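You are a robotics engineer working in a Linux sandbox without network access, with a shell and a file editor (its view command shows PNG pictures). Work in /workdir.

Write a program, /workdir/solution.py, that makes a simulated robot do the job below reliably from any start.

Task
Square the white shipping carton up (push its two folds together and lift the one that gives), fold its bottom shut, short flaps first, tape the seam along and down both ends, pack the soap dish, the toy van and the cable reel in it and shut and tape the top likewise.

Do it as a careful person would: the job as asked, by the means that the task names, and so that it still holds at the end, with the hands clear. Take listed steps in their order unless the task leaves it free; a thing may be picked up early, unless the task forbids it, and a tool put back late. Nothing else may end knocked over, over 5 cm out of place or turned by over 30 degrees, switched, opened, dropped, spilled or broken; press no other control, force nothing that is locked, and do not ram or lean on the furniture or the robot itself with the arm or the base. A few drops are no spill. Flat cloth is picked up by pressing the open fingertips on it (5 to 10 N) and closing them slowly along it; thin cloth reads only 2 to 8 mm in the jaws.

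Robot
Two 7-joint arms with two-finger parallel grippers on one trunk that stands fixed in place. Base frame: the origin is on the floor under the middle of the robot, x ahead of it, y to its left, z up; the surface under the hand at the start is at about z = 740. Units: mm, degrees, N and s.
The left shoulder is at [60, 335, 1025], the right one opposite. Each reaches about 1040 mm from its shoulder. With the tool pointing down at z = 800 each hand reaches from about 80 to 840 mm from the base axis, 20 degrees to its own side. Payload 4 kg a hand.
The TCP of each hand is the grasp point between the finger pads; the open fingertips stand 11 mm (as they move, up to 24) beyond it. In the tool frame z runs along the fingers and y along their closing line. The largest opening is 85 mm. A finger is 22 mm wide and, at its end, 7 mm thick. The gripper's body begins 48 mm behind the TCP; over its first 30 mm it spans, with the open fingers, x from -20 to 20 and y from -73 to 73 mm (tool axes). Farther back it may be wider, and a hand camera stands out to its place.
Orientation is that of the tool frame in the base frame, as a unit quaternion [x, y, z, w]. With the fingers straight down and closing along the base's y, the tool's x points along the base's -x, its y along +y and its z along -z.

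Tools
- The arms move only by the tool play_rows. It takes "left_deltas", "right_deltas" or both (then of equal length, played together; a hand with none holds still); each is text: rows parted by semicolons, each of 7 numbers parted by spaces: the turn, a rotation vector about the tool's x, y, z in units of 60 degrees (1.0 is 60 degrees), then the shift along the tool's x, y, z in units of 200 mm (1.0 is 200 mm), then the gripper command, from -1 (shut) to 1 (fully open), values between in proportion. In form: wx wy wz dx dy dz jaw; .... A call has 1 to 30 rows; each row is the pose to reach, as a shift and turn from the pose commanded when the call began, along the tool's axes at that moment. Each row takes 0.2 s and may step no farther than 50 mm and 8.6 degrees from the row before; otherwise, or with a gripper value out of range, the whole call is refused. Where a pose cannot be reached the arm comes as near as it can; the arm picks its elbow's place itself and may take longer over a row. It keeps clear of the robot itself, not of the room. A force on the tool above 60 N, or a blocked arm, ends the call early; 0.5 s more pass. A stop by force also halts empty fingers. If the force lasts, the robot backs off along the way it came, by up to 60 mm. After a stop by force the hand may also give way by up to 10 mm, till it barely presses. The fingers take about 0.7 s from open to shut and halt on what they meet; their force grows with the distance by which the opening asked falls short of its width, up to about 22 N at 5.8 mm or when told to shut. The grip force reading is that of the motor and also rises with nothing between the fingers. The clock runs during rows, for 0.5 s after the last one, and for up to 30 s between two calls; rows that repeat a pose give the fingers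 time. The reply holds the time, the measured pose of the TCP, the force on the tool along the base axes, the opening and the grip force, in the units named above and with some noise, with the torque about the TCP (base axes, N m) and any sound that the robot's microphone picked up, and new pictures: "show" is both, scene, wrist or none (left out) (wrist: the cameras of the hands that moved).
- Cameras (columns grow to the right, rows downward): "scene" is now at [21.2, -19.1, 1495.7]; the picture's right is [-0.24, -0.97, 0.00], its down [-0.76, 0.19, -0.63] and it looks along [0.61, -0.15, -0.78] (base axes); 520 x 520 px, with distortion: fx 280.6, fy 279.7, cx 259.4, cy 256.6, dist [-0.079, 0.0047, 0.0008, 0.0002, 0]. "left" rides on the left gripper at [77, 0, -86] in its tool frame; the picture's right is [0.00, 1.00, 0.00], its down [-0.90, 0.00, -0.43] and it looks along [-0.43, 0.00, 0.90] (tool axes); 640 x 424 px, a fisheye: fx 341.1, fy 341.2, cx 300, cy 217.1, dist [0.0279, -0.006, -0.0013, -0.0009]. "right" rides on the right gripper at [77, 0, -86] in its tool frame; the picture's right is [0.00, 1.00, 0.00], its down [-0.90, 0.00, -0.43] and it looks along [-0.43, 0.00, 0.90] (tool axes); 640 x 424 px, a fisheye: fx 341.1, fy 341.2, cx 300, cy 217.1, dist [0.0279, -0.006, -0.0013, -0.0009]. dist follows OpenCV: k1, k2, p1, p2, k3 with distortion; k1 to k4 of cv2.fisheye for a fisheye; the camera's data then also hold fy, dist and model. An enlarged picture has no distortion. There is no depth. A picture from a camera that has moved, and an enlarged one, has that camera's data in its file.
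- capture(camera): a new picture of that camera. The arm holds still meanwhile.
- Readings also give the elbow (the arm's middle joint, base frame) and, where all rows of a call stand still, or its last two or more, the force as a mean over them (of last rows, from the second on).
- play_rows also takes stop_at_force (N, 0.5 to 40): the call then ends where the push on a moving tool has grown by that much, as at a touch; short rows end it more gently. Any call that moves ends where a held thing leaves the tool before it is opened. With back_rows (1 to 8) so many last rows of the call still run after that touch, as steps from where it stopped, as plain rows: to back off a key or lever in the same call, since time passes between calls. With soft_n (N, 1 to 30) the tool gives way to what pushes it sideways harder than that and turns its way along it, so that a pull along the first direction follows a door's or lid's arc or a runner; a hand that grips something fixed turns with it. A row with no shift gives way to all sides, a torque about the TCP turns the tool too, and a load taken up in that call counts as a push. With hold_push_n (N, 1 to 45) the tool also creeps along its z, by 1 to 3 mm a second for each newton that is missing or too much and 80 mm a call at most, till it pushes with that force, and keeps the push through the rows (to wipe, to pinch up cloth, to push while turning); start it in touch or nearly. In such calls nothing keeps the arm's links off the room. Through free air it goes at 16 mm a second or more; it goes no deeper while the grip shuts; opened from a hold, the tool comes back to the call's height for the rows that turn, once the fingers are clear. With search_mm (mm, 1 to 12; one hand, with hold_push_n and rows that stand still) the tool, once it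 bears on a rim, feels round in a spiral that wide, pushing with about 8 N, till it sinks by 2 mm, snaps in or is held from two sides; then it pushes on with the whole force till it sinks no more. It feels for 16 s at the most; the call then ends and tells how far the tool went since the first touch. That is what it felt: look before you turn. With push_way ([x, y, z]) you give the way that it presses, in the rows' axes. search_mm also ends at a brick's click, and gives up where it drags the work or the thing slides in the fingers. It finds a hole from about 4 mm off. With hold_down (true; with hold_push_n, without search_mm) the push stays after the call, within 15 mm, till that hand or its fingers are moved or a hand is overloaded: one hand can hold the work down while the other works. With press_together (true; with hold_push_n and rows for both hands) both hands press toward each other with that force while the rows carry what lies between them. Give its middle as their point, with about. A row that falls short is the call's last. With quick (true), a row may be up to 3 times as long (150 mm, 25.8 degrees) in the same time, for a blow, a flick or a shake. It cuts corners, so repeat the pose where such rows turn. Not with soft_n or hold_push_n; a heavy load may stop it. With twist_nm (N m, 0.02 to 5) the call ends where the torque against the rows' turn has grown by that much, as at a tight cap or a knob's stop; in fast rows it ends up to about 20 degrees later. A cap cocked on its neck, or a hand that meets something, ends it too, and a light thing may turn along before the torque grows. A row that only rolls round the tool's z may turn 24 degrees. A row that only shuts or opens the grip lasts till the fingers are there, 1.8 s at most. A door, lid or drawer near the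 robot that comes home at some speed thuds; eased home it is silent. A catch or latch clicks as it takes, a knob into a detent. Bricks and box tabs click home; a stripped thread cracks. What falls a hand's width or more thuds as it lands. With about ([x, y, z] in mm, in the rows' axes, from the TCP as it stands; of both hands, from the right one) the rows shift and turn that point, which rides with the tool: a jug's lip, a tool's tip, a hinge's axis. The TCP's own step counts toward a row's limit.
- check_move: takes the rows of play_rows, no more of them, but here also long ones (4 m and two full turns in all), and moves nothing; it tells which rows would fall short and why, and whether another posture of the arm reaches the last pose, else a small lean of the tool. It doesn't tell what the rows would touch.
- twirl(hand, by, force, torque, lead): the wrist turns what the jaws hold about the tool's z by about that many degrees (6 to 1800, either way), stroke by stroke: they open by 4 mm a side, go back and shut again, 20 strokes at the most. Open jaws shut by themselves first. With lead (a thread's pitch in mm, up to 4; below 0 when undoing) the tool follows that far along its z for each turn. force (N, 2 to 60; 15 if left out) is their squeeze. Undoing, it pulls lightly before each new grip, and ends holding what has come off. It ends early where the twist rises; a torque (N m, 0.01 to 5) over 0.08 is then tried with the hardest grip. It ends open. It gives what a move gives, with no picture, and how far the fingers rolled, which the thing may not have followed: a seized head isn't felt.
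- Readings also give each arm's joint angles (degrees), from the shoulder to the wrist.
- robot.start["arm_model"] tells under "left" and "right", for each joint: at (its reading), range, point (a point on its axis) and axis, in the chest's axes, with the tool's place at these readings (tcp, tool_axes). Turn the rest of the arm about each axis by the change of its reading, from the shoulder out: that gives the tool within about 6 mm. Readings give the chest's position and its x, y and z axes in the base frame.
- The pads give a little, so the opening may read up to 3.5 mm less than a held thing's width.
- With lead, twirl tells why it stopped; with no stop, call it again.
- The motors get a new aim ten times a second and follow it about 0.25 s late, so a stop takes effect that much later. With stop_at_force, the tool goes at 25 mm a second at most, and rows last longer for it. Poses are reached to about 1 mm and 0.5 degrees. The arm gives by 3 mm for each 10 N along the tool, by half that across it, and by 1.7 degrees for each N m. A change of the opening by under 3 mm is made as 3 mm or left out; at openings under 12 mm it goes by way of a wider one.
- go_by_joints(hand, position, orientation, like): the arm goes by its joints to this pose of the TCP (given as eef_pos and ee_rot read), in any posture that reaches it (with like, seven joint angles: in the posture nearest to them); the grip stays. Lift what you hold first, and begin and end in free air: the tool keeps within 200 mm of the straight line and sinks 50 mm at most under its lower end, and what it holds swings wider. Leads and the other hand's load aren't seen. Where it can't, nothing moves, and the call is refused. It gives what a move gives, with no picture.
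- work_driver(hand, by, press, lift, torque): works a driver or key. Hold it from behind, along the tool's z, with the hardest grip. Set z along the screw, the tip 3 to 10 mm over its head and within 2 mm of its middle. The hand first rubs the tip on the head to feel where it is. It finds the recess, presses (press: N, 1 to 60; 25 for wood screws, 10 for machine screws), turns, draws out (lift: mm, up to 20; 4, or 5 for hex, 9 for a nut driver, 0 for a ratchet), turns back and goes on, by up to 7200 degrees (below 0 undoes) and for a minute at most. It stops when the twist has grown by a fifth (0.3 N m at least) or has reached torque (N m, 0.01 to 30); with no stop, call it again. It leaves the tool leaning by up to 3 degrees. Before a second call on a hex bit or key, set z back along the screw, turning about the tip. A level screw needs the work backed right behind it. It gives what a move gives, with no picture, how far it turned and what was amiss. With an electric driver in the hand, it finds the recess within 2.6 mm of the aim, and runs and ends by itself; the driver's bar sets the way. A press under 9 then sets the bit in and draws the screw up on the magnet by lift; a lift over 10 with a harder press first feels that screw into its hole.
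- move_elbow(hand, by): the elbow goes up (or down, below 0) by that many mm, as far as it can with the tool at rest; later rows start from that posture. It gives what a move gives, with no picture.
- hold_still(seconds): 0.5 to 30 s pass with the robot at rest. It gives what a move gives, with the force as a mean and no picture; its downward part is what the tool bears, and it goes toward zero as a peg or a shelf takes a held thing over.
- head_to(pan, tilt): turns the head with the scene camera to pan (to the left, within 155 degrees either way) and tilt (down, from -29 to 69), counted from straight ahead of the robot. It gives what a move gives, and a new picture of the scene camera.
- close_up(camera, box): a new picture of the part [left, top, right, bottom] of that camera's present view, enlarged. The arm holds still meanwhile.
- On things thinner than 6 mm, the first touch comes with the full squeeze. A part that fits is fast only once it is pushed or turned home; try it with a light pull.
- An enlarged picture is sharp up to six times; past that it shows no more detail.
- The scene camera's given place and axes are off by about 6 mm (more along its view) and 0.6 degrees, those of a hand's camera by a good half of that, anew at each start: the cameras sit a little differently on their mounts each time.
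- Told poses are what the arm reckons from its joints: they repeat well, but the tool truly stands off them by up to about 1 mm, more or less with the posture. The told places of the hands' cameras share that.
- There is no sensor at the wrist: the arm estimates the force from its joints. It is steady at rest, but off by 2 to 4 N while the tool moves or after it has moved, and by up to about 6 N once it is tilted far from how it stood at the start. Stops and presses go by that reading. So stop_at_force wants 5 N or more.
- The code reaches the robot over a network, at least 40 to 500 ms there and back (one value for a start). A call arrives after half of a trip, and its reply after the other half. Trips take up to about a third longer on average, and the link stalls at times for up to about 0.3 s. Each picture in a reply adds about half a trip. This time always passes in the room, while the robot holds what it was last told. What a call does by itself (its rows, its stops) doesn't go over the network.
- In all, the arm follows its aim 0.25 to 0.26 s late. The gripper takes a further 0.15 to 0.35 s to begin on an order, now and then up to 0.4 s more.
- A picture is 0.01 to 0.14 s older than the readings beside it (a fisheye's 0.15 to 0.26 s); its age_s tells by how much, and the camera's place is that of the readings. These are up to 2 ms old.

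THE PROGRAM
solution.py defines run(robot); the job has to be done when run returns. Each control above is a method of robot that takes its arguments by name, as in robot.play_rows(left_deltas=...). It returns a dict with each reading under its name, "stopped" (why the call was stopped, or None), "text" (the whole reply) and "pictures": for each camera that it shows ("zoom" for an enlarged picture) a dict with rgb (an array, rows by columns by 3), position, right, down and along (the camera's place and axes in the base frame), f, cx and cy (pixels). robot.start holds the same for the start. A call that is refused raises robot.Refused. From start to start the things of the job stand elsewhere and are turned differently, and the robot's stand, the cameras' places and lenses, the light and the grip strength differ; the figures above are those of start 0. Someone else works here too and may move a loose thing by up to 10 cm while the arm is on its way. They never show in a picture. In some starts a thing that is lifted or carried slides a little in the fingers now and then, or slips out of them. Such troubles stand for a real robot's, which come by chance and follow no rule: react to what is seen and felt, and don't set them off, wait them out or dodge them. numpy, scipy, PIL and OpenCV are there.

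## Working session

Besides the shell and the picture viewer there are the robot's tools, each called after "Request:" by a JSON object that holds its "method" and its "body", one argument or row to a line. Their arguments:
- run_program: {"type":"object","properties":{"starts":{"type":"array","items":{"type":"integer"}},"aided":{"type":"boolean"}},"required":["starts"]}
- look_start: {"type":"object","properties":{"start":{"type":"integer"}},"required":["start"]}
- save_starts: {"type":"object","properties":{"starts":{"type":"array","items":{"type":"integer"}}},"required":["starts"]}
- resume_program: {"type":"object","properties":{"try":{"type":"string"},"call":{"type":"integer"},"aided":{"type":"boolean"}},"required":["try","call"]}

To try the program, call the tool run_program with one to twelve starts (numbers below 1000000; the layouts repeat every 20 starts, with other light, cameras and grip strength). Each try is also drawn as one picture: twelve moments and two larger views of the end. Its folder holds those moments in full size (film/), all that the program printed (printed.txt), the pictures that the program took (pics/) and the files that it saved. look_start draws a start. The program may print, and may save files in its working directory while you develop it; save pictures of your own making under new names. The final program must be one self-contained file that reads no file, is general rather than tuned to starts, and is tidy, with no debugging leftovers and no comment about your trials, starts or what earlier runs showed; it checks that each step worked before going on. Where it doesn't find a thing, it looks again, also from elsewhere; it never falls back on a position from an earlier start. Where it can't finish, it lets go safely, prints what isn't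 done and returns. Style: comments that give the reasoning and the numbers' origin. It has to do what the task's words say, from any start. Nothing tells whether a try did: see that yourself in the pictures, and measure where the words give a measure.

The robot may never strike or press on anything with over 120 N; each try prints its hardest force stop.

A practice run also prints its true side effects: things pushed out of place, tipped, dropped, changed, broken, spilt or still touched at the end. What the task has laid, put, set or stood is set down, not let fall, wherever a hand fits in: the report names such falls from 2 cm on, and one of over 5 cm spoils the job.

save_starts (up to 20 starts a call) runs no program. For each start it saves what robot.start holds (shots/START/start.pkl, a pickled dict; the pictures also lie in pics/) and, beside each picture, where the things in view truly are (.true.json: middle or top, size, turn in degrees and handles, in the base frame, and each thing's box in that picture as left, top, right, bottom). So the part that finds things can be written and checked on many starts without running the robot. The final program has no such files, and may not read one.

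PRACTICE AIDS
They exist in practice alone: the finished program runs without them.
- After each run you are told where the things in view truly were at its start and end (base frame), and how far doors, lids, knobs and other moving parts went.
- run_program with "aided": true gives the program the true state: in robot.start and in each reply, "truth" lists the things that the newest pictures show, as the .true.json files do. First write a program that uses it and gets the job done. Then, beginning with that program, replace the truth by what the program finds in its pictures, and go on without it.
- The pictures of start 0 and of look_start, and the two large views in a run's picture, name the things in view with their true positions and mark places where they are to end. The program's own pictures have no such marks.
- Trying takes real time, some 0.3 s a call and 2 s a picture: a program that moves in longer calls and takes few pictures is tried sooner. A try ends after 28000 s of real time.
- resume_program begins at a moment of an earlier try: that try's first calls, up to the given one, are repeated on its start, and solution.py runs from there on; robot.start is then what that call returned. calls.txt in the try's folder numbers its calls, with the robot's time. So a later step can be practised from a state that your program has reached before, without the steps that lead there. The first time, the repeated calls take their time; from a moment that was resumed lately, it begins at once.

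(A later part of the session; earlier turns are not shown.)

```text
truly, at the start (base frame, mm): white shipping carton middle [351.0, 183.0, 742.0], turned -80.0 degrees; soap dish middle [599.0, -202.0, 760.0], turned -105.0 degrees; white shipping carton inside top [307.0, 175.0, 813.0], turned -80.0 degrees; toy van middle [517.0, -181.0, 767.0], turned -105.0 degrees; cable reel middle [445.0, -162.0, 764.0], turned -105.0 degrees; carton leaflet middle [696.0, 157.0, 873.0], turned -90.0 degrees; white shipping carton left top flap middle [427.0, 227.0, 748.0], turned to 0.0 degrees (shut 90.0, open 0.0); picking board middle [517.0, -181.0, 744.0], turned -105.0 degrees; white shipping carton front top flap middle [436.0, 198.0, 742.0], turned to 0.0 degrees (shut 90.0, open 0.0); blue tape gun middle [414.0, 535.0, 769.0], turned 7.0 degrees; white shipping carton left wall middle [346.0, 212.0, 748.0], turned to 2.0 degrees (shut 90.0, open 0.0); white shipping carton back wall middle [375.0, 45.0, 751.0], turned to 178.0 degrees (shut 90.0, open 0.0); white shipping carton back top flap middle [460.0, 60.0, 751.0], turned to 0.0 degrees (shut 90.0, open 0.0); white shipping carton right bottom flap middle [299.0, 1.0, 744.0], turned to -0.0 degrees (shut 90.0, open 0.0); white shipping carton back bottom flap middle [290.0, 30.0, 751.0], turned to 0.0 degrees (shut 90.0, open 0.0); white shipping carton left bottom flap middle [265.0, 198.0, 748.0], turned to 0.0 degrees (shut 90.0, open 0.0)
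truly, at the end (base frame, mm): white shipping carton middle [443.0, 86.0, 861.0], turned -165.0 degrees; soap dish middle [599.0, -203.0, 760.0], turned -105.0 degrees; white shipping carton inside top [461.0, 17.0, 906.0], turned -165.0 degrees; toy van middle [517.0, -181.0, 767.0], turned -105.0 degrees; cable reel middle [444.0, -162.0, 764.0], turned -105.0 degrees; blue tape gun middle [410.0, 534.0, 769.0], turned 7.0 degrees; white shipping carton front bottom flap middle [452.0, 51.0, 912.0], turned to 90.3 degrees (shut 90.0, open 0.0); white shipping carton back bottom flap middle [464.0, -20.0, 912.0], turned to 90.4 degrees (shut 90.0, open 0.0)
truly, parts that move: white shipping carton left top flap turns from 90 (shut) to 0 (open) degrees: 0 at the start, 0 to 0 on the way, 0 at the end; white shipping carton front top flap turns from 90 (shut) to 0 (open) degrees: 0 at the start, -1.2 to 1.3 on the way, -1.1 at the end; white shipping carton left wall turns from 90 (shut) to 0 (open) degrees: 2 at the start, 2 to 135 on the way, 87.2 at the end; white shipping carton back wall turns from 90 (shut) to 0 (open) degrees: 178 at the start, 45 to 178 on the way, 92.8 at the end; white shipping carton back top flap turns from 90 (shut) to 0 (open) degrees: 0 at the start, -0.3 to 1.3 on the way, 1.1 at the end; white shipping carton right bottom flap turns from 90 (shut) to 0 (open) degrees: -0 at the start, -0 to 153.2 on the way, 92 at the end; white shipping carton back bottom flap turns from 90 (shut) to 0 (open) degrees: 0 at the start, 0 to 90.4 on the way, 90.4 at the end; white shipping carton left bottom flap turns from 90 (shut) to 0 (open) degrees: 0 at the start, 0 to 148.1 on the way, 90.4 at the end
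Trouble: stopped (left hand): the held thing left the tool; the commanded pose is now the measured one
Trouble: left hand out of reach, approached as far as the arm can: row 12 (row 12: joint 6 at its end (1 is at the shoulder); short by 26.0 mm and 0.0 degrees)
Trouble: left hand out of reach, approached as far as the arm can: row 12 (row 12: joint 6 at its end (1 is at the shoulder); short by 26.0 mm and 0.0 degrees)
Trouble: left hand out of reach, approached as far as the arm can: row 12 (row 12: joint 6 at its end (1 is at the shoulder); short by 26.0 mm and 0.0 degrees)
Trouble: left hand out of reach, approached as far as the arm can: row 12 (row 12: joint 6 at its end (1 is at the shoulder); short by 26.0 mm and 0.0 degrees)
Trouble: left hand out of reach, approached as far as the arm can: row 12 (row 12: joint 6 at its end (1 is at the shoulder); short by 26.0 mm and 0.0 degrees)
Trouble: left hand out of reach, approached as far as the arm can: row 12 (row 12: joint 6 at its end (1 is at the shoulder); short by 26.0 mm and 0.0 degrees)
Trouble: left hand out of reach, approached as far as the arm can: row 12 (row 12: joint 6 at its end (1 is at the shoulder); short by 26.0 mm and 0.0 degrees)
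Not done: tape the bottom; lay it down; stand it top up; spread the top flaps; pack the soap dish; pack the toy van; pack the cable reel; fold the short top flaps; fold the long top flaps; tape the top; take the hands away.

start 103: the program ran to its end; ended at 959 s after 459 calls; force stops 0; side effects: none; picture: runs/059_start103/film.png
truly, at the start (base frame, mm): soap dish middle [691.0, -146.0, 760.0], turned -97.0 degrees; white shipping carton inside top [376.0, 271.0, 813.0], turned -89.0 degrees; toy van middle [607.0, -135.0, 767.0], turned -97.0 degrees; cable reel middle [533.0, -126.0, 764.0], turned -97.0 degrees; white shipping carton left top flap middle [503.0, 303.0, 748.0], turned to 0.0 degrees (shut 90.0, open 0.0); white shipping carton front top flap middle [507.0, 273.0, 742.0], turned to 0.0 degrees (shut 90.0, open 0.0); white shipping carton left wall middle [420.0, 302.0, 748.0], turned to 2.0 degrees (shut 90.0, open 0.0); blue tape gun middle [471.0, 474.0, 769.0], turned 6.0 degrees; white shipping carton left bottom flap middle [338.0, 300.0, 748.0], turned to 0.0 degrees (shut 90.0, open 0.0); white shipping carton back top flap middle [510.0, 133.0, 751.0], turned to 0.0 degrees (shut 90.0, open 0.0); white shipping carton front bottom flap middle [334.0, 270.0, 742.0], turned to 0.0 degrees (shut 90.0, open 0.0); white shipping carton back wall middle [423.0, 132.0, 751.0], turned to 178.0 degrees (shut 90.0, open 0.0); white shipping carton right top flap middle [506.0, 103.0, 744.0], turned to -0.0 degrees (shut 90.0, open 0.0); white shipping carton right wall middle [424.0, 101.0, 744.0], turned to 2.0 degrees (shut 90.0, open 0.0); carton leaflet middle [791.0, 220.0, 873.0], turned -82.0 degrees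; white shipping carton back bottom flap middle [337.0, 130.0, 751.0], turned to 0.0 degrees (shut 90.0, open 0.0)
truly, at the end (base frame, mm): white shipping carton middle [463.0, 32.0, 792.0], turned -138.0 degrees; blue tape gun middle [472.0, 472.0, 769.0], turned 6.0 degrees; white shipping carton left top flap middle [462.0, 126.0, 839.0], turned to 90.0 degrees (shut 90.0, open 0.0); white shipping carton back top flap middle [386.0, 107.0, 843.0], turned to 90.3 degrees (shut 90.0, open 0.0); white shipping carton back wall middle [362.0, 133.0, 792.0], turned to 92.7 degrees (shut 90.0, open 0.0); white shipping carton left wall middle [487.0, 151.0, 792.0], turned to 87.3 degrees (shut 90.0, open 0.0)
truly, parts that move: white shipping carton left top flap turns from 90 (shut) to 0 (open) degrees: 0 at the start, -0.5 to 148.2 on the way, 90 at the end; white shipping carton front top flap turns from 90 (shut) to 0 (open) degrees: 0 at the start, -75.1 to 90.4 on the way, 90.3 at the end; white shipping carton left wall turns from 90 (shut) to 0 (open) degrees: 2 at the start, 2 to 135 on the way, 87.3 at the end; white shipping carton left bottom flap turns from 90 (shut) to 0 (open) degrees: 0 at the start, 0 to 151.4 on the way, 89.7 at the end; white shipping carton back top flap turns from 90 (shut) to 0 (open) degrees: 0 at the start, -74.8 to 90.3 on the way, 90.3 at the end; white shipping carton front bottom flap turns from 90 (shut) to 0 (open) degrees: 0 at the start, 0 to 90.4 on the way, 90.2 at the end; white shipping carton back wall turns from 90 (shut) to 0 (open) degrees: 178 at the start, 45 to 178 on the way, 92.7 at the end; white shipping carton right top flap turns from 90 (shut) to 0 (open) degrees: -0 at the start, -0.9 to 144.8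 on the way, 90.1 at the end
Trouble: the soap dish was not caught
The carton is packed, and shut and taped at both ends.

start 104: the program ran to its end; ended at 908 s after 421 calls; force stops 0; side effects: none; picture: runs/059_start104/film.png
truly, at the start (base frame, mm): soap dish middle [461.0, -168.0, 760.0], turned 7.0 degrees; white shipping carton inside top [296.0, 180.0, 813.0], turned -90.0 degrees; toy van middle [471.0, -252.0, 767.0], turned 7.0 degrees; cable reel middle [479.0, -326.0, 764.0], turned 7.0 degrees; white shipping carton left top flap middle [423.0, 211.0, 748.0], turned to 0.0 degrees (shut 90.0, open 0.0); white shipping carton front top flap middle [427.0, 181.0, 742.0], turned to 0.0 degrees (shut 90.0, open 0.0); white shipping carton left wall middle [341.0, 211.0, 748.0], turned to 2.0 degrees (shut 90.0, open 0.0); picking board middle [471.0, -252.0, 744.0], turned 7.0 degrees; white shipping carton back top flap middle [428.0, 41.0, 751.0], turned to 0.0 degrees (shut 90.0, open 0.0); white shipping carton back wall middle [342.0, 41.0, 751.0], turned to 178.0 degrees (shut 90.0, open 0.0); white shipping carton right wall middle [342.0, 10.0, 744.0], turned to 2.0 degrees (shut 90.0, open 0.0); white shipping carton left bottom flap middle [258.0, 210.0, 748.0], turned to 0.0 degrees (shut 90.0, open 0.0); carton leaflet middle [692.0, 93.0, 873.0], turned -92.0 degrees; white shipping carton front bottom flap middle [255.0, 180.0, 742.0], turned to 0.0 degrees (shut 90.0, open 0.0); white shipping carton back bottom flap middle [256.0, 40.0, 751.0], turned to 0.0 degrees (shut 90.0, open 0.0); blue tape gun middle [433.0, 424.0, 769.0], turned -14.0 degrees
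truly, at the end (base frame, mm): white shipping carton middle [453.0, 11.0, 792.0], turned -137.0 degrees; blue tape gun middle [447.0, 421.0, 769.0], turned -12.0 degrees; white shipping carton left top flap middle [452.0, 106.0, 839.0], turned to 90.0 degrees (shut 90.0, open 0.0); white shipping carton back top flap middle [375.0, 86.0, 843.0], turned to 90.3 degrees (shut 90.0, open 0.0); picking board middle [471.0, -252.0, 744.0], turned 7.0 degrees
truly, parts that move: white shipping carton left top flap turns from 90 (shut) to 0 (open) degrees: 0 at the start, -1.1 to 146.6 on the way, 90 at the end; white shipping carton front top flap turns from 90 (shut) to 0 (open) degrees: 0 at the start, -75.6 to 90.3 on the way, 90.3 at the end; white shipping carton left wall turns from 90 (shut) to 0 (open) degrees: 2 at the start, 2 to 135 on the way, 87.2 at the end; white shipping carton back top flap turns from 90 (shut) to 0 (open) degrees: 0 at the start, -73.6 to 90.3 on the way, 90.3 at the end; white shipping carton back wall turns from 90 (shut) to 0 (open) degrees: 178 at the start, 45 to 178 on the way, 92.8 at the end; white shipping carton right wall turns from 90 (shut) to 0 (open) degrees: 2 at the start, 2 to 135 on the way, 87.2 at the end; white shipping carton left bottom flap turns from 90 (shut) to 0 (open) degrees: 0 at the start, 0 to 144.8 on the way, 89.7 at the end; white shipping carton front bottom flap turns from 90 (shut) to 0 (open) degrees: 0 at the start, 0 to 90.4 on the way, 90.1 at the end
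The carton is packed, and shut and taped at both ends.

start 105: the program ran to its end; ended at 1029 s after 486 calls; force stops 0; side effects: none; picture: runs/059_start105/film.png
truly, at the start (base frame, mm): soap dish middle [566.0, -134.0, 760.0], turned -61.0 degrees; white shipping carton inside top [409.0, 203.0, 813.0], turned -98.0 degrees; toy van middle [492.0, -175.0, 767.0], turned -61.0 degrees; cable reel middle [426.0, -211.0, 764.0], turned -61.0 degrees; white shipping carton left wall middle [457.0, 227.0, 748.0], turned to 2.0 degrees (shut 90.0, open 0.0); picking board middle [492.0, -175.0, 744.0], turned -61.0 degrees; white shipping carton left top flap middle [539.0, 216.0, 748.0], turned to 0.0 degrees (shut 90.0, open 0.0); white shipping carton left bottom flap middle [376.0, 238.0, 748.0], turned to 0.0 degrees (shut 90.0, open 0.0); white shipping carton front top flap middle [539.0, 186.0, 742.0], turned to 0.0 degrees (shut 90.0, open 0.0); white shipping carton front bottom flap middle [368.0, 209.0, 742.0], turned to 0.0 degrees (shut 90.0, open 0.0); blue tape gun middle [508.0, 445.0, 769.0], turned -21.0 degrees; white shipping carton right wall middle [430.0, 29.0, 744.0], turned to 2.0 degrees (shut 90.0, open 0.0); white shipping carton back wall middle [434.0, 59.0, 751.0], turned to 178.0 degrees (shut 90.0, open 0.0); white shipping carton back top flap middle [520.0, 47.0, 751.0], turned to 0.0 degrees (shut 90.0, open 0.0); white shipping carton right bottom flap middle [348.0, 40.0, 744.0], turned to -0.0 degrees (shut 90.0, open 0.0); white shipping carton back bottom flap middle [349.0, 71.0, 751.0], turned to 0.0 degrees (shut 90.0, open 0.0)
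truly, at the end (base frame, mm): white shipping carton middle [472.0, 22.0, 792.0], turned -138.0 degrees; blue tape gun middle [508.0, 442.0, 769.0], turned -21.0 degrees; white shipping carton left top flap middle [472.0, 117.0, 839.0], turned to 90.0 degrees (shut 90.0, open 0.0); white shipping carton back top flap middle [396.0, 99.0, 843.0], turned to 90.3 degrees (shut 90.0, open 0.0); white shipping carton back wall middle [372.0, 125.0, 792.0], turned to 92.2 degrees (shut 90.0, open 0.0); white shipping carton left wall middle [498.0, 142.0, 792.0], turned to 87.8 degrees (shut 90.0, open 0.0)
truly, parts that move: white shipping carton left wall turns from 90 (shut) to 0 (open) degrees: 2 at the start, 2 to 135 on the way, 87.8 at the end; white shipping carton left top flap turns from 90 (shut) to 0 (open) degrees: 0 at the start, -0.2 to 147.3 on the way, 90 at the end; white shipping carton left bottom flap turns from 90 (shut) to 0 (open) degrees: 0 at the start, 0 to 152.6 on the way, 89.7 at the end; white shipping carton front top flap turns from 90 (shut) to 0 (open) degrees: 0 at the start, -74.9 to 90.3 on the way, 90.3 at the end; white shipping carton front bottom flap turns from 90 (shut) to 0 (open) degrees: 0 at the start, 0 to 90.4 on the way, 90.2 at the end; white shipping carton right wall turns from 90 (shut) to 0 (open) degrees: 2 at the start, 2 to 135 on the way, 87.8 at the end; white shipping carton back wall turns from 90 (shut) to 0 (open) degrees: 178 at the start, 45 to 178 on the way, 92.2 at the end; white shipping carton back top flap turns from 90 (shut) to 0 (open) degrees: 0 at the start, -73.5 to 90.3 on the way, 90.3 at the end
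Trouble: the cable reel was not caught
Trouble: stopped (left hand): the held thing left the tool; the commanded pose is now the measured one
The carton is packed, and shut and taped at both ends.

start 106: the program ran to its end; ended at 1335 s after 547 calls; force stops 0; side effects: none; picture: runs/059_start106/film.png
truly, at the start (base frame, mm): soap dish middle [435.0, -444.0, 760.0], turned 177.0 degrees; white shipping carton inside top [295.0, 20.0, 813.0], turned -93.0 degrees; toy van middle [440.0, -359.0, 767.0], turned 177.0 degrees; cable reel middle [445.0, -284.0, 764.0], turned 177.0 degrees; white shipping carton left wall middle [341.0, 48.0, 748.0], turned to 2.0 degrees (shut 90.0, open 0.0); white shipping carton left top flap middle [423.0, 43.0, 748.0], turned to 0.0 degrees (shut 90.0, open 0.0); white shipping carton front top flap middle [425.0, 13.0, 742.0], turned to 0.0 degrees (shut 90.0, open 0.0); white shipping carton back wall middle [332.0, -122.0, 751.0], turned to 178.0 degrees (shut 90.0, open 0.0); white shipping carton back top flap middle [418.0, -127.0, 751.0], turned to 0.0 degrees (shut 90.0, open 0.0); picking board middle [440.0, -359.0, 744.0], turned 177.0 degrees; white shipping carton left bottom flap middle [259.0, 52.0, 748.0], turned to 0.0 degrees (shut 90.0, open 0.0); white shipping carton front bottom flap middle [253.0, 22.0, 742.0], turned to 0.0 degrees (shut 90.0, open 0.0); white shipping carton right wall middle [330.0, -152.0, 744.0], turned to 2.0 degrees (shut 90.0, open 0.0); white shipping carton right top flap middle [413.0, -157.0, 744.0], turned to -0.0 degrees (shut 90.0, open 0.0); white shipping carton back bottom flap middle [246.0, -117.0, 751.0], turned to 0.0 degrees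 (shut 90.0, open 0.0); white shipping carton right bottom flap middle [248.0, -148.0, 744.0], turned to -0.0 degrees (shut 90.0, open 0.0)
truly, at the end (base frame, mm): white shipping carton middle [451.0, 11.0, 792.0], turned -138.0 degrees; blue tape gun middle [454.0, 356.0, 769.0], turned -7.0 degrees; picking board middle [440.0, -359.0, 744.0], turned 177.0 degrees; white shipping carton left top flap middle [452.0, 106.0, 839.0], turned to 90.0 degrees (shut 90.0, open 0.0); white shipping carton back top flap middle [377.0, 89.0, 843.0], turned to 90.3 degrees (shut 90.0, open 0.0)
truly, parts that move: white shipping carton left wall turns from 90 (shut) to 0 (open) degrees: 2 at the start, 2 to 135 on the way, 88.2 at the end; white shipping carton left top flap turns from 90 (shut) to 0 (open) degrees: 0 at the start, -1 to 146.5 on the way, 90 at the end; white shipping carton front top flap turns from 90 (shut) to 0 (open) degrees: 0 at the start, -75.5 to 90.3 on the way, 90.3 at the end; white shipping carton back wall turns from 90 (shut) to 0 (open) degrees: 178 at the start, 45 to 178 on the way, 91.8 at the end; white shipping carton back top flap turns from 90 (shut) to 0 (open) degrees: 0 at the start, -74 to 90.3 on the way, 90.3 at the end; white shipping carton left bottom flap turns from 90 (shut) to 0 (open) degrees: 0 at the start, 0 to 154.2 on the way, 89.7 at the end; white shipping carton front bottom flap turns from 90 (shut) to 0 (open) degrees: 0 at the start, 0 to 90.4 on the way, 90.2 at the end; white shipping carton right wall turns from 90 (shut) to 0 (open) degrees: 2 at the start, 2 to 135 on the way, 88.2 at the end
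Trouble: stopped in row 1 (left hand): the held thing left the tool; the commanded pose is now the measured one
Trouble: stopped in row 7 (left hand): the held thing left the tool; the commanded pose is now the measured one
The carton is packed, and shut and taped at both ends.

start 107: the program ran to its end; ended at 810 s after 409 calls; force stops 0; side effects: none; picture: runs/059_start107/film.png
truly, at the start (base frame, mm): soap dish middle [660.0, -284.0, 760.0], turned -121.0 degrees; white shipping carton inside top [370.0, 229.0, 813.0], turned -97.0 degrees; toy van middle [588.0, -239.0, 767.0], turned -121.0 degrees; cable reel middle [524.0, -200.0, 764.0], turned -121.0 degrees; picking board middle [588.0, -239.0, 744.0], turned -121.0 degrees; white shipping carton right top flap middle [475.0, 44.0, 744.0], turned to -0.0 degrees (shut 90.0, open 0.0); white shipping carton back top flap middle [483.0, 74.0, 751.0], turned to 0.0 degrees (shut 90.0, open 0.0); white shipping carton left top flap middle [500.0, 243.0, 748.0], turned to 0.0 degrees (shut 90.0, open 0.0); white shipping carton front top flap middle [500.0, 213.0, 742.0], turned to 0.0 degrees (shut 90.0, open 0.0); white shipping carton right wall middle [394.0, 54.0, 744.0], turned to 2.0 degrees (shut 90.0, open 0.0); white shipping carton left wall middle [418.0, 253.0, 748.0], turned to 2.0 degrees (shut 90.0, open 0.0); white shipping carton back wall middle [397.0, 84.0, 751.0], turned to 178.0 degrees (shut 90.0, open 0.0); carton leaflet middle [729.0, 164.0, 873.0], turned -89.0 degrees; white shipping carton left bottom flap middle [337.0, 263.0, 748.0], turned to 0.0 degrees (shut 90.0, open 0.0); white shipping carton front bottom flap middle [329.0, 234.0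, 742.0], turned to 0.0 degrees (shut 90.0, open 0.0); white shipping carton right bottom flap middle [312.0, 65.0, 744.0], turned to -0.0 degrees (shut 90.0, open 0.0)
truly, at the end (base frame, mm): white shipping carton middle [461.0, 10.0, 792.0], turned -138.0 degrees; blue tape gun middle [496.0, 495.0, 769.0], turned 9.0 degrees; white shipping carton left top flap middle [461.0, 104.0, 839.0], turned to 90.0 degrees (shut 90.0, open 0.0); white shipping carton back top flap middle [384.0, 86.0, 843.0], turned to 90.3 degrees (shut 90.0, open 0.0)
truly, parts that move: white shipping carton right top flap turns from 90 (shut) to 0 (open) degrees: -0 at the start, -0.8 to 149.1 on the way, 90.1 at the end; white shipping carton back top flap turns from 90 (shut) to 0 (open) degrees: 0 at the start, -74.2 to 90.3 on the way, 90.3 at the end; white shipping carton left top flap turns from 90 (shut) to 0 (open) degrees: 0 at the start, 0 to 145.7 on the way, 90 at the end; white shipping carton front top flap turns from 90 (shut) to 0 (open) degrees: 0 at the start, -75.2 to 90.4 on the way, 90.3 at the end; white shipping carton right wall turns from 90 (shut) to 0 (open) degrees: 2 at the start, 2 to 135 on the way, 87.3 at the end; white shipping carton left wall turns from 90 (shut) to 0 (open) degrees: 2 at the start, 2 to 135 on the way, 87.3 at the end; white shipping carton back wall turns from 90 (shut) to 0 (open) degrees: 178 at the start, 45 to 178 on the way, 92.7 at the end; white shipping carton left bottom flap turns from 90 (shut) to 0 (open) degrees: 0 at the start, 0 to 149.5 on the way, 89.7 at the end
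The carton is packed, and shut and taped at both ends.
```

View /workdir/runs/059_start102/film.png

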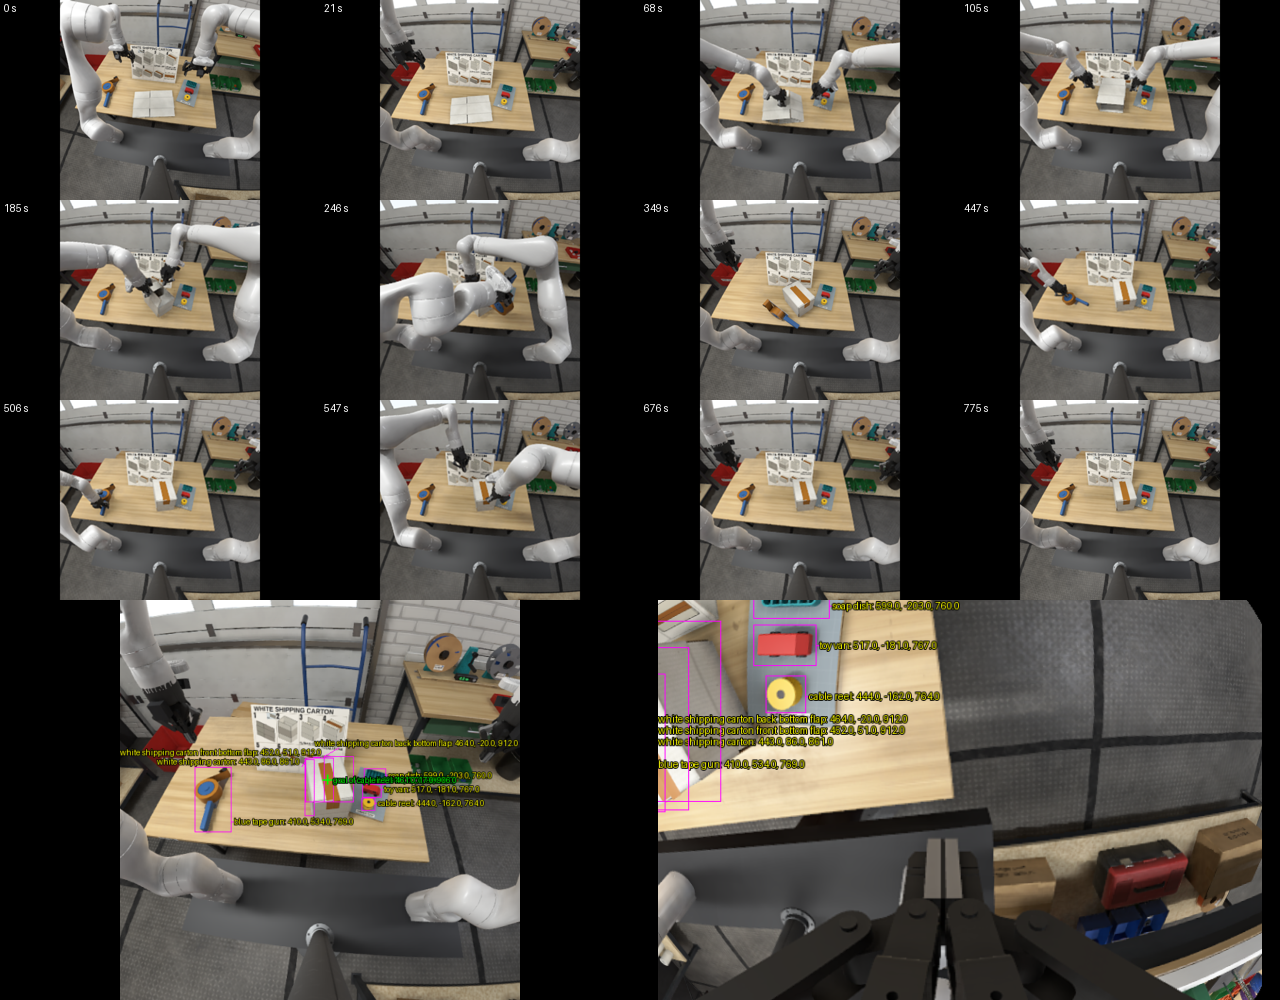

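```bash
cd /workdir; ls runs/059_start102; ls runs/059_start102/pics | tr '\n' ' ' | cut -c1-2500; echo; cut -c1-170 runs/059_start102/calls.txt | sed -n '150,300p'
```

```text
calls.txt
film
film.png
pics
printed.txt
solution.py
000_left.json 000_left.png 000_right.json 000_right.png 000_scene.json 000_scene.png 010_scene.json 010_scene.png 012_scene.json 012_scene.png 014_scene.json 014_scene.png 016_scene.json 016_scene.png 018_scene.json 018_scene.png 020_scene.json 020_scene.png 024_left.json 024_left.png 025_right.json 025_right.png 055_scene.json 055_scene.png 057_scene.json 057_scene.png 061_left.json 061_left.png 062_right.json 062_right.png 070_left.json 070_left.png 071_right.json 071_right.png 079_left.json 079_left.png 080_right.json 080_right.png 084_left.json 084_left.png 085_right.json 085_right.png 093_left.json 093_left.png 094_right.json 094_right.png 101_left.json 101_left.png 102_right.json 102_right.png 115_left.json 115_left.png 124_scene.json 124_scene.png 126_scene.json 126_scene.png 130_right.json 130_right.png 208_scene.json 208_scene.png 210_scene.json 210_scene.png 214_left.json 214_left.png 222_scene.json 222_scene.png 224_scene.json 224_scene.png 228_left.json 228_left.png 236_scene.json 236_scene.png 238_scene.json 238_scene.png 242_left.json 242_left.png 258_scene.json 258_scene.png 260_scene.json 260_scene.png 263_left.json 263_left.png 267_left.json 267_left.png 268_right.json 268_right.png 290_left.json 290_left.png 291_right.json 291_right.png 312_left.json 312_left.png 313_right.json 313_right.png 334_left.json 334_left.png 335_right.json 335_right.png 356_left.json 356_left.png 357_right.json 357_right.png 378_left.json 378_left.png 379_right.json 379_right.png 399_left.json 399_left.png 400_right.json 400_right.png 

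150 306.7 s play_rows
151 307.5 s play_rows
152 308.3 s play_rows
153 309.7 s play_rows
154 312.3 s play_rows
155 313.7 s play_rows
156 316.5 s play_rows
157 319.3 s play_rows
158 320.6 s go_by_joints
159 321.4 s play_rows
160 322.5 s hold_still
161 323.9 s play_rows
162 325.1 s play_rows
163 328.1 s play_rows
164 328.9 s play_rows
165 330.3 s go_by_joints
166 331.7 s go_by_joints
167 332.9 s go_by_joints
168 334.4 s go_by_joints
169 335.5 s go_by_joints
170 336.9 s go_by_joints
171 338.2 s go_by_joints
172 339.4 s go_by_joints
173 341.1 s go_by_joints
174 343.3 s go_by_joints
175 345.0 s go_by_joints
176 346.3 s go_by_joints
177 347.1 s play_rows
178 348.1 s head_to
179 349.3 s hold_still
180 349.4 s capture
181 375.4 s play_rows
182 376.5 s hold_still
183 376.6 s capture
184 378.7 s play_rows
185 386.6 s play_rows
186 387.6 s play_rows
187 391.4 s play_rows
188 392.8 s play_rows
189 395.6 s play_rows
190 396.7 s head_to
191 397.9 s hold_still
192 397.9 s capture
193 420.6 s play_rows
194 421.6 s hold_still
195 421.7 s capture
196 425.2 s play_rows
197 433.1 s play_rows
198 434.1 s play_rows
199 447.3 s play_rows
200 448.6 s play_rows
201 452.4 s play_rows
202 453.5 s head_to
203 454.6 s hold_still
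204 454.7 s capture
205 480.4 s play_rows
206 481.5 s hold_still
207 481.6 s capture
208 484.7 s play_rows
209 492.9 s play_rows
210 494.8 s play_rows
211 495.9 s hold_still
212 504.0 s play_rows
213 505.2 s play_rows
214 506.2 s hold_still
215 507.6 s play_rows
216 510.4 s play_rows
217 511.2 s play_rows
218 512.6 s go_by_joints
219 513.6 s go_by_joints
220 515.0 s go_by_joints
221 516.1 s go_by_joints
222 517.2 s head_to
223 518.3 s hold_still
224 518.4 s capture
225 541.3 s play_rows
226 542.4 s hold_still
227 542.5 s capture
228 545.4 s play_rows
229 546.5 s hold_still
230 546.6 s capture
231 546.8 s capture
232 549.3 s play_rows
233 550.5 s play_rows
234 551.8 s go_by_joints
235 553.2 s go_by_joints
236 554.5 s go_by_joints
237 555.8 s go_by_joints
238 557.0 s go_by_joints
239 558.0 s play_rows
240 559.3 s go_by_joints
241 560.5 s go_by_joints
242 561.8 s go_by_joints
243 563.1 s go_by_joints
244 564.4 s go_by_joints
245 565.7 s go_by_joints
246 569.5 s play_rows
247 570.3 s play_rows
248 573.3 s play_rows
249 576.1 s play_rows
250 579.1 s play_rows
251 580.2 s hold_still
252 580.2 s capture
253 580.4 s capture
254 582.9 s play_rows
255 584.8 s play_rows
256 586.1 s go_by_joints
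257 587.5 s go_by_joints
258 588.7 s go_by_joints
259 590.0 s go_by_joints
260 592.0 s go_by_joints
261 593.0 s play_rows
262 594.4 s go_by_joints
263 595.7 s go_by_joints
264 597.2 s go_by_joints
265 598.5 s go_by_joints
266 599.9 s go_by_joints
267 603.7 s play_rows
268 604.5 s play_rows
269 607.5 s play_rows
270 610.3 s play_rows
271 613.1 s play_rows
272 614.2 s hold_still
273 614.3 s capture
274 614.4 s capture
275 616.8 s play_rows
276 618.0 s play_rows
277 619.3 s go_by_joints
278 620.5 s go_by_joints
279 622.0 s go_by_joints
280 623.3 s go_by_joints
281 624.5 s go_by_joints
282 625.5 s play_rows
283 626.9 s go_by_joints
284 628.2 s go_by_joints
285 629.5 s go_by_joints
286 630.9 s go_by_joints
287 632.2 s go_by_joints
288 636.0 s play_rows
289 637.0 s play_rows
290 640.0 s play_rows
291 642.9 s play_rows
292 645.8 s play_rows
293 646.9 s hold_still
294 647.0 s capture
295 647.1 s capture
296 649.6 s play_rows
297 650.9 s play_rows
298 652.3 s go_by_joints
299 653.6 s go_by_joints
300 654.9 s go_by_joints
```

```bash
cd /workdir; cat src/d_motion.py
```

```text
# ---------------------------------------------------------------- motion

Pose = namedtuple("Pose", "position axes opening")      # of a hand's TCP

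SHOULDER = {"left": vec(60, 335, 1025), "right": vec(60, -335, 1025)}
HIGH = TABLE + 310      # here the fingers clear the open carton (243) and the leaflet (265)
PAD = 11                # half a finger's width
ROW_TIME, ROW_TURN, ROWS = 0.2, 8.3, 30     # the limits of play_rows, less a margin
WRIST, REACH = 310, 690     # from the wrist to the TCP, and to the shoulder (735 when straight)
# The hand high up at its own side, the elbow up and outward. Both arms' joints read alike.
USUAL_JOINTS = (-38, 6, -32, 82, 4, 95, 0)
LOW_JOINTS = (-25, 20, -15, 105, 5, 55, 0)      # likewise, with the hand low over the table


def fingertip(opening):
    """How far the fingertips stand beyond the TCP. They swing on links of 57 mm."""
    return np.sqrt(57 ** 2 - max(opening / 2 - 6.3, 0) ** 2) - 33


def tips_at(point, axes, opening=0, edge=0):
    """The pose with the fingertips at a point: their middle, or with edge = +1 or -1
    their edge on the camera's side or on the other."""
    return Pose(point - axes @ vec(edge * PAD, 0, fingertip(opening)), axes, opening)


def leaning(toward, tilt, camera):
    """Tool axes: fingers down, the wrist leaning one way, the camera on a given side."""
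    c, s = cos_sin(tilt)
    return tool_axes(-Z * c - toward * s, camera)


def moved(pose, by):
    return pose._replace(position=pose.position + by)


def all_moved(poses, by):
    return {hand: moved(pose, by) for hand, pose in poses.items()}


def apart(pose, other):
    """In mm and in degrees."""
    return (np.linalg.norm(other.position - pose.position),
            np.linalg.norm(turn_of(pose.axes.T @ other.axes)))


def lifted(hand, pose, height):
    """The pose raised to a height, and drawn in as far as the arm's reach calls for."""
    pose = moved(pose, Z * max(0, height - pose.position[2]))
    x, y, z = pose.position - WRIST * pose.axes[:, 2] - SHOULDER[hand]
    excess = np.hypot(x, y) - np.sqrt(max(REACH ** 2 - z ** 2, 0))
    return moved(pose, -max(0, excess) * unit(vec(x, y, 0)))


def strain(hand, pose, nearest):
    """By how many mm the wrist is too near its shoulder, or too far from it. The elbow meets
    its stop at 240."""
    distance = np.linalg.norm(pose.position - WRIST * pose.axes[:, 2] - SHOULDER[hand])
    return max(0, nearest - distance, distance - REACH)


def looking_at(hand, x, y):
    """The open hand high above a spot of the table, or aslant if that's out of reach."""
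    spot = vec(max(x, 360), y, TABLE)
    above = lifted(hand, Pose(spot, tool_axes(-Z, X), 85), TABLE + 380)
    return {hand: above._replace(axes=tool_axes(spot - above.position, X))}


def camera_side(hand, point, wanted):
    """The heading next to the wanted one that a hand's camera can take at a point.
    The last joint meets its stops where the camera faces the arm's own shoulder."""
    off = wrap(wanted - heading_of(SHOULDER[hand] - point))
    return wanted + np.copysign(max(0, 35 - abs(off)), off)


def between(start, end, speed, roll=0):
    """A function from 0..1 to the poses on the way, and the rows that the way needs.
    Of the two ways to roll the hand about its fingers it takes the one nearer to roll."""
    _, _, z, w = Rotation.from_matrix(start.axes.T @ end.axes).as_quat()
    roll += wrap(np.degrees(2 * np.arctan2(z, w)) - roll)
    swing = turn_of(start.axes.T @ end.axes @ turn_by(-roll * Z))
    shift = end.position - start.position
    rows = max(np.linalg.norm(shift) / (speed * ROW_TIME),
               np.hypot(np.linalg.norm(swing), roll) / ROW_TURN)

    def pose_at(t):
        axes = start.axes @ turn_by(t * swing) @ turn_by(t * roll * Z)
        return Pose(start.position + t * shift, axes, end.opening)

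    return pose_at, max(1, int(np.ceil(rows - 1e-3)))


class Hands:
    """Moves the hands from pose to pose, and keeps the robot's latest readings."""

    def __init__(self, robot):
        self.robot, self.readings = robot, dict(robot.start)
        self.aim = {hand: self.pose(hand) for hand in HANDS}    # as last commanded
        self.laden = set()      # the hands that hold something in their jaws
        self.heard = ""         # all sounds so far
        self.camera_error = {hand: self.calibrate(hand) for hand in HANDS}
        self.camera_error["scene"] = vec(0, 0, 0)

    def calibrate(self, hand):
        """A hand's camera may sit 10 mm off its told place. The open fingers in its first
        picture show by how much, along that picture's axes."""
        view, fingers = View(self.robot.start["pictures"][hand]), Fingers(self.pose(hand))
        shift, share = refine([view], fingers, refine([view], fingers, vec(0, 0, 0))[0])
        return view.axes @ fingers.hand.axes @ shift * (share > fingers.enough)

    def call(self, control, **arguments):
        try:
            reply = getattr(self.robot, control)(**arguments)
        except self.robot.Refused as refusal:
            raise Trouble(f"{control} was refused: {refusal}") from refusal
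        self.readings.update(reply)
        self.heard += "".join(re.findall(r"heard:(.*)", reply["text"]))
        return reply

    def read(self, hand, name):
        return np.array(self.readings[f"{hand}_{name}"], float)

    def pose(self, hand):
        axes = Rotation.from_quat(self.read(hand, "ee_rot")).as_matrix()
        return Pose(self.read(hand, "eef_pos"), axes, float(self.read(hand, "grip_width")))

    def held_back(self, hand):
        """How far the hand stands off its aim. The arm is a spring of about 1.6 N/mm."""
        return self.read(hand, "eef_pos") - self.aim[hand].position

    def resync(self, *hands):
        for hand in hands:
            self.aim[hand] = self.pose(hand)._replace(opening=self.aim[hand].opening)

    def wait(self, seconds):
        self.call("hold_still", seconds=seconds)

    def look(self, *cameras):
        self.wait(0.5)      # a picture is up to 0.26 s older than its camera's place
        return [View(self.call("capture", camera=name)["pictures"][name], self.camera_error[name])
                for name in cameras]

    def rows_through(self, stations):
        used = [hand for hand in HANDS if any(hand in s for s in stations if isinstance(s, dict))]
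        rows, speed = [{hand: self.aim[hand] for hand in used}], 200
        for station in stations:
            if isinstance(station, dict):
                ways = {hand: between(pose, station.get(hand, pose), speed)
                        for hand, pose in rows[-1].items()}
                count = max(needed for _, needed in ways.values())
                rows += [{hand: pose_at((k + 1) / count) for hand, (pose_at, _) in ways.items()}
                         for k in range(count)]
            else:
                speed = station
        return rows[1:]

    def deltas(self, hand, rows):
        start = self.aim[hand]
        return ";".join(" ".join(f"{value:.5f}" for value in (
            *turn_of(start.axes.T @ row[hand].axes) / 60,
            *(row[hand].position - start.position) @ start.axes / 200,
            np.clip(row[hand].opening / 42.5 - 1, -1, 1))) for row in rows)

    def go(self, *stations, **options):
        """Moves through stations, each a dict of poses by hand. A number among them sets
        the speed in mm/s from there on. Returns whether stop_at_force ended the move."""
        rows = self.rows_through(stations)
        while rows:
            batch = rows[:ROWS]
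            deltas = {f"{hand}_deltas": self.deltas(hand, batch) for hand in batch[0]}
            reply = self.call("play_rows", **deltas, **options)
            self.aim.update(batch[-1])
            stop = reply["stopped"] or "".join(re.findall(r".*out of reach.*", reply["text"]))
            if not stop:
                rows = rows[ROWS:]
                continue
            self.resync(*HANDS)     # a stop makes the measured poses the commanded ones
            if "as much as was asked" in stop:
                return True
            if "left the tool" not in stop:
                raise (OutOfReach if "out of reach" in stop else Trouble)(stop)
            if any(f"{hand} hand" in stop for hand in self.laden):
                raise Trouble(stop)
            # Half-open fingers that stop pressing on card are taken for a lost grip.
            rows = self.rows_through(rows[int(re.search(r"row (\d+)", stop)[1]) - 1:])
        return False

    def grip(self, hand, opening):
        """Opens or shuts a hand, and returns the opening that it came to."""
        self.go({hand: self.aim[hand]._replace(opening=opening)})
        self.wait(0.5)
        return self.pose(hand).opening

    def pose_from(self, hand, joints):
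        """The pose that goes with some joint angles, by the robot's own model of the arm."""
        arm = self.robot.start["arm_model"][hand]
        position, axes = np.array(arm["tcp"]), np.transpose(arm["tool_axes"])
        for k in reversed(range(len(joints))):
            turn = turn_by(np.multiply(arm["axis"][k], joints[k] - arm["at"][k]))
            position, axes = arm["point"][k] + turn @ (position - arm["point"][k]), turn @ axes
        chest = np.transpose(self.readings["chest axes"])
        return Pose(self.readings["chest position"] + chest @ position, chest @ axes,
                    self.aim[hand].opening)

    def bend_toward(self, hand, joints, goal):
        """Turns of shoulder and elbow, 8 degrees at most, that take the TCP toward a goal."""
        here, turns = self.pose_from(hand, joints).position, np.eye(7)[[0, 1, 3]]
        slopes = np.array([self.pose_from(hand, joints + turn).position - here for turn in turns])
        damped = slopes @ slopes.T + 4 * np.eye(3)
        return np.clip(np.linalg.solve(damped, slopes @ (goal - here)), -8, 8) @ turns

    def unwind(self, hand, height=HIGH + 100):
        """Leads an arm that the rows have wound up back to its usual posture, above the table.

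        go_by_joints may find no long way, least of all past a straight wrist. So it gets
        steps of 12 degrees, and after a refusal the next one. The wrist would swing a load
        high over the carton; shoulder and elbow keep it low over the table's side instead.
        """
        aside = vec(500, np.copysign(470, SHOULDER[hand][1]), TABLE + 280)
        up = lifted(hand, self.aim[hand], height)
        way, end = [up.position], USUAL_JOINTS
        if hand in self.laden:
            way, end = [*way, vec(*aside[:2], up.position[2]), aside], LOW_JOINTS
        with suppress(OutOfReach):
            self.go(240, *({hand: up._replace(position=point)} for point in way))
        start, bend = self.read(hand, "joint angles"), 0
        for joints in np.linspace(start, end, int(abs(start - end).max() / 12) + 2)[1:]:
            if hand in self.laden:
                bend = bend + self.bend_toward(hand, joints + bend, aside)
            pose, stop = self.pose_from(hand, joints + bend), None
            with suppress(Trouble):
                stop = self.call("go_by_joints", hand=hand, position=pose.position.tolist(),
                                 orientation=Rotation.from_matrix(pose.axes).as_quat().tolist(),
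                                 like=(joints + bend).tolist())["stopped"]
                self.aim[hand] = pose
            if stop:
                self.resync(*HANDS)
                raise Trouble(stop)

    def roll_needed(self, hand, goal):
        """The roll to a pose that doesn't take the camera past the last joint's stops."""
        def rolled(pose, elbow):
            x, y, _ = (elbow - pose.position) @ pose.axes
            return -heading_of((x, y)) % 360

        usual_elbow = SHOULDER[hand] * vec(2.5, 1.15, 1.3)      # above it, a little out
        return rolled(goal, usual_elbow) - rolled(self.aim[hand], self.read(hand, "elbow"))

    def way_over(self, goals, height):
        """Stations up to a height, across, and down to the goals."""
        up = {hand: lifted(hand, self.aim[hand], height) for hand in goals}
        ways = {hand: between(up[hand], lifted(hand, goal, height), 235,
                              self.roll_needed(hand, goal)) for hand, goal in goals.items()}
        count = max(needed for _, needed in ways.values())
        return [up, *({hand: pose_at((k + 1) / count) for hand, (pose_at, _) in ways.items()}
                      for k in range(count)), goals]

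    def travel(self, goals, height=HIGH):
        """Takes the hands to their goals; by way of a safe height, unless these are near."""
        near = all(max(apart(self.aim[hand], goal)) < 30 for hand, goal in goals.items())
        try:
            self.go(240, *([goals] if near else self.way_over(goals, height)))
        except OutOfReach:      # a joint has met its stop
            for hand in goals:
                self.unwind(hand, max(height, HIGH) + 60)
            self.go(240, *self.way_over(goals, height))
        # After a stop the robot's own aim isn't quite known. In free air it shows.
        for hand in goals:
            mm, degrees = apart(self.pose(hand), self.aim[hand])
            if mm > 2.5 or degrees > 1.5:
                self.wait(0.5)
                self.resync(hand)
                self.go({hand: goals[hand]})

    def park(self, *hands):
        """Out of the head camera's way and of each other's, and in the usual posture."""
        self.travel({hand: self.pose_from(hand, USUAL_JOINTS) for hand in hands})
        for hand in hands:
            if abs(self.read(hand, "joint angles") - USUAL_JOINTS).max() > 30:
                self.unwind(hand)

    def retreat(self):
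        """Draws each hand back along its fingers, which frees it from any contact."""
        with suppress(OutOfReach):
            self.go(60, {hand: moved(pose, -40 * pose.axes[:, 2])
                         for hand, pose in self.aim.items()})
```

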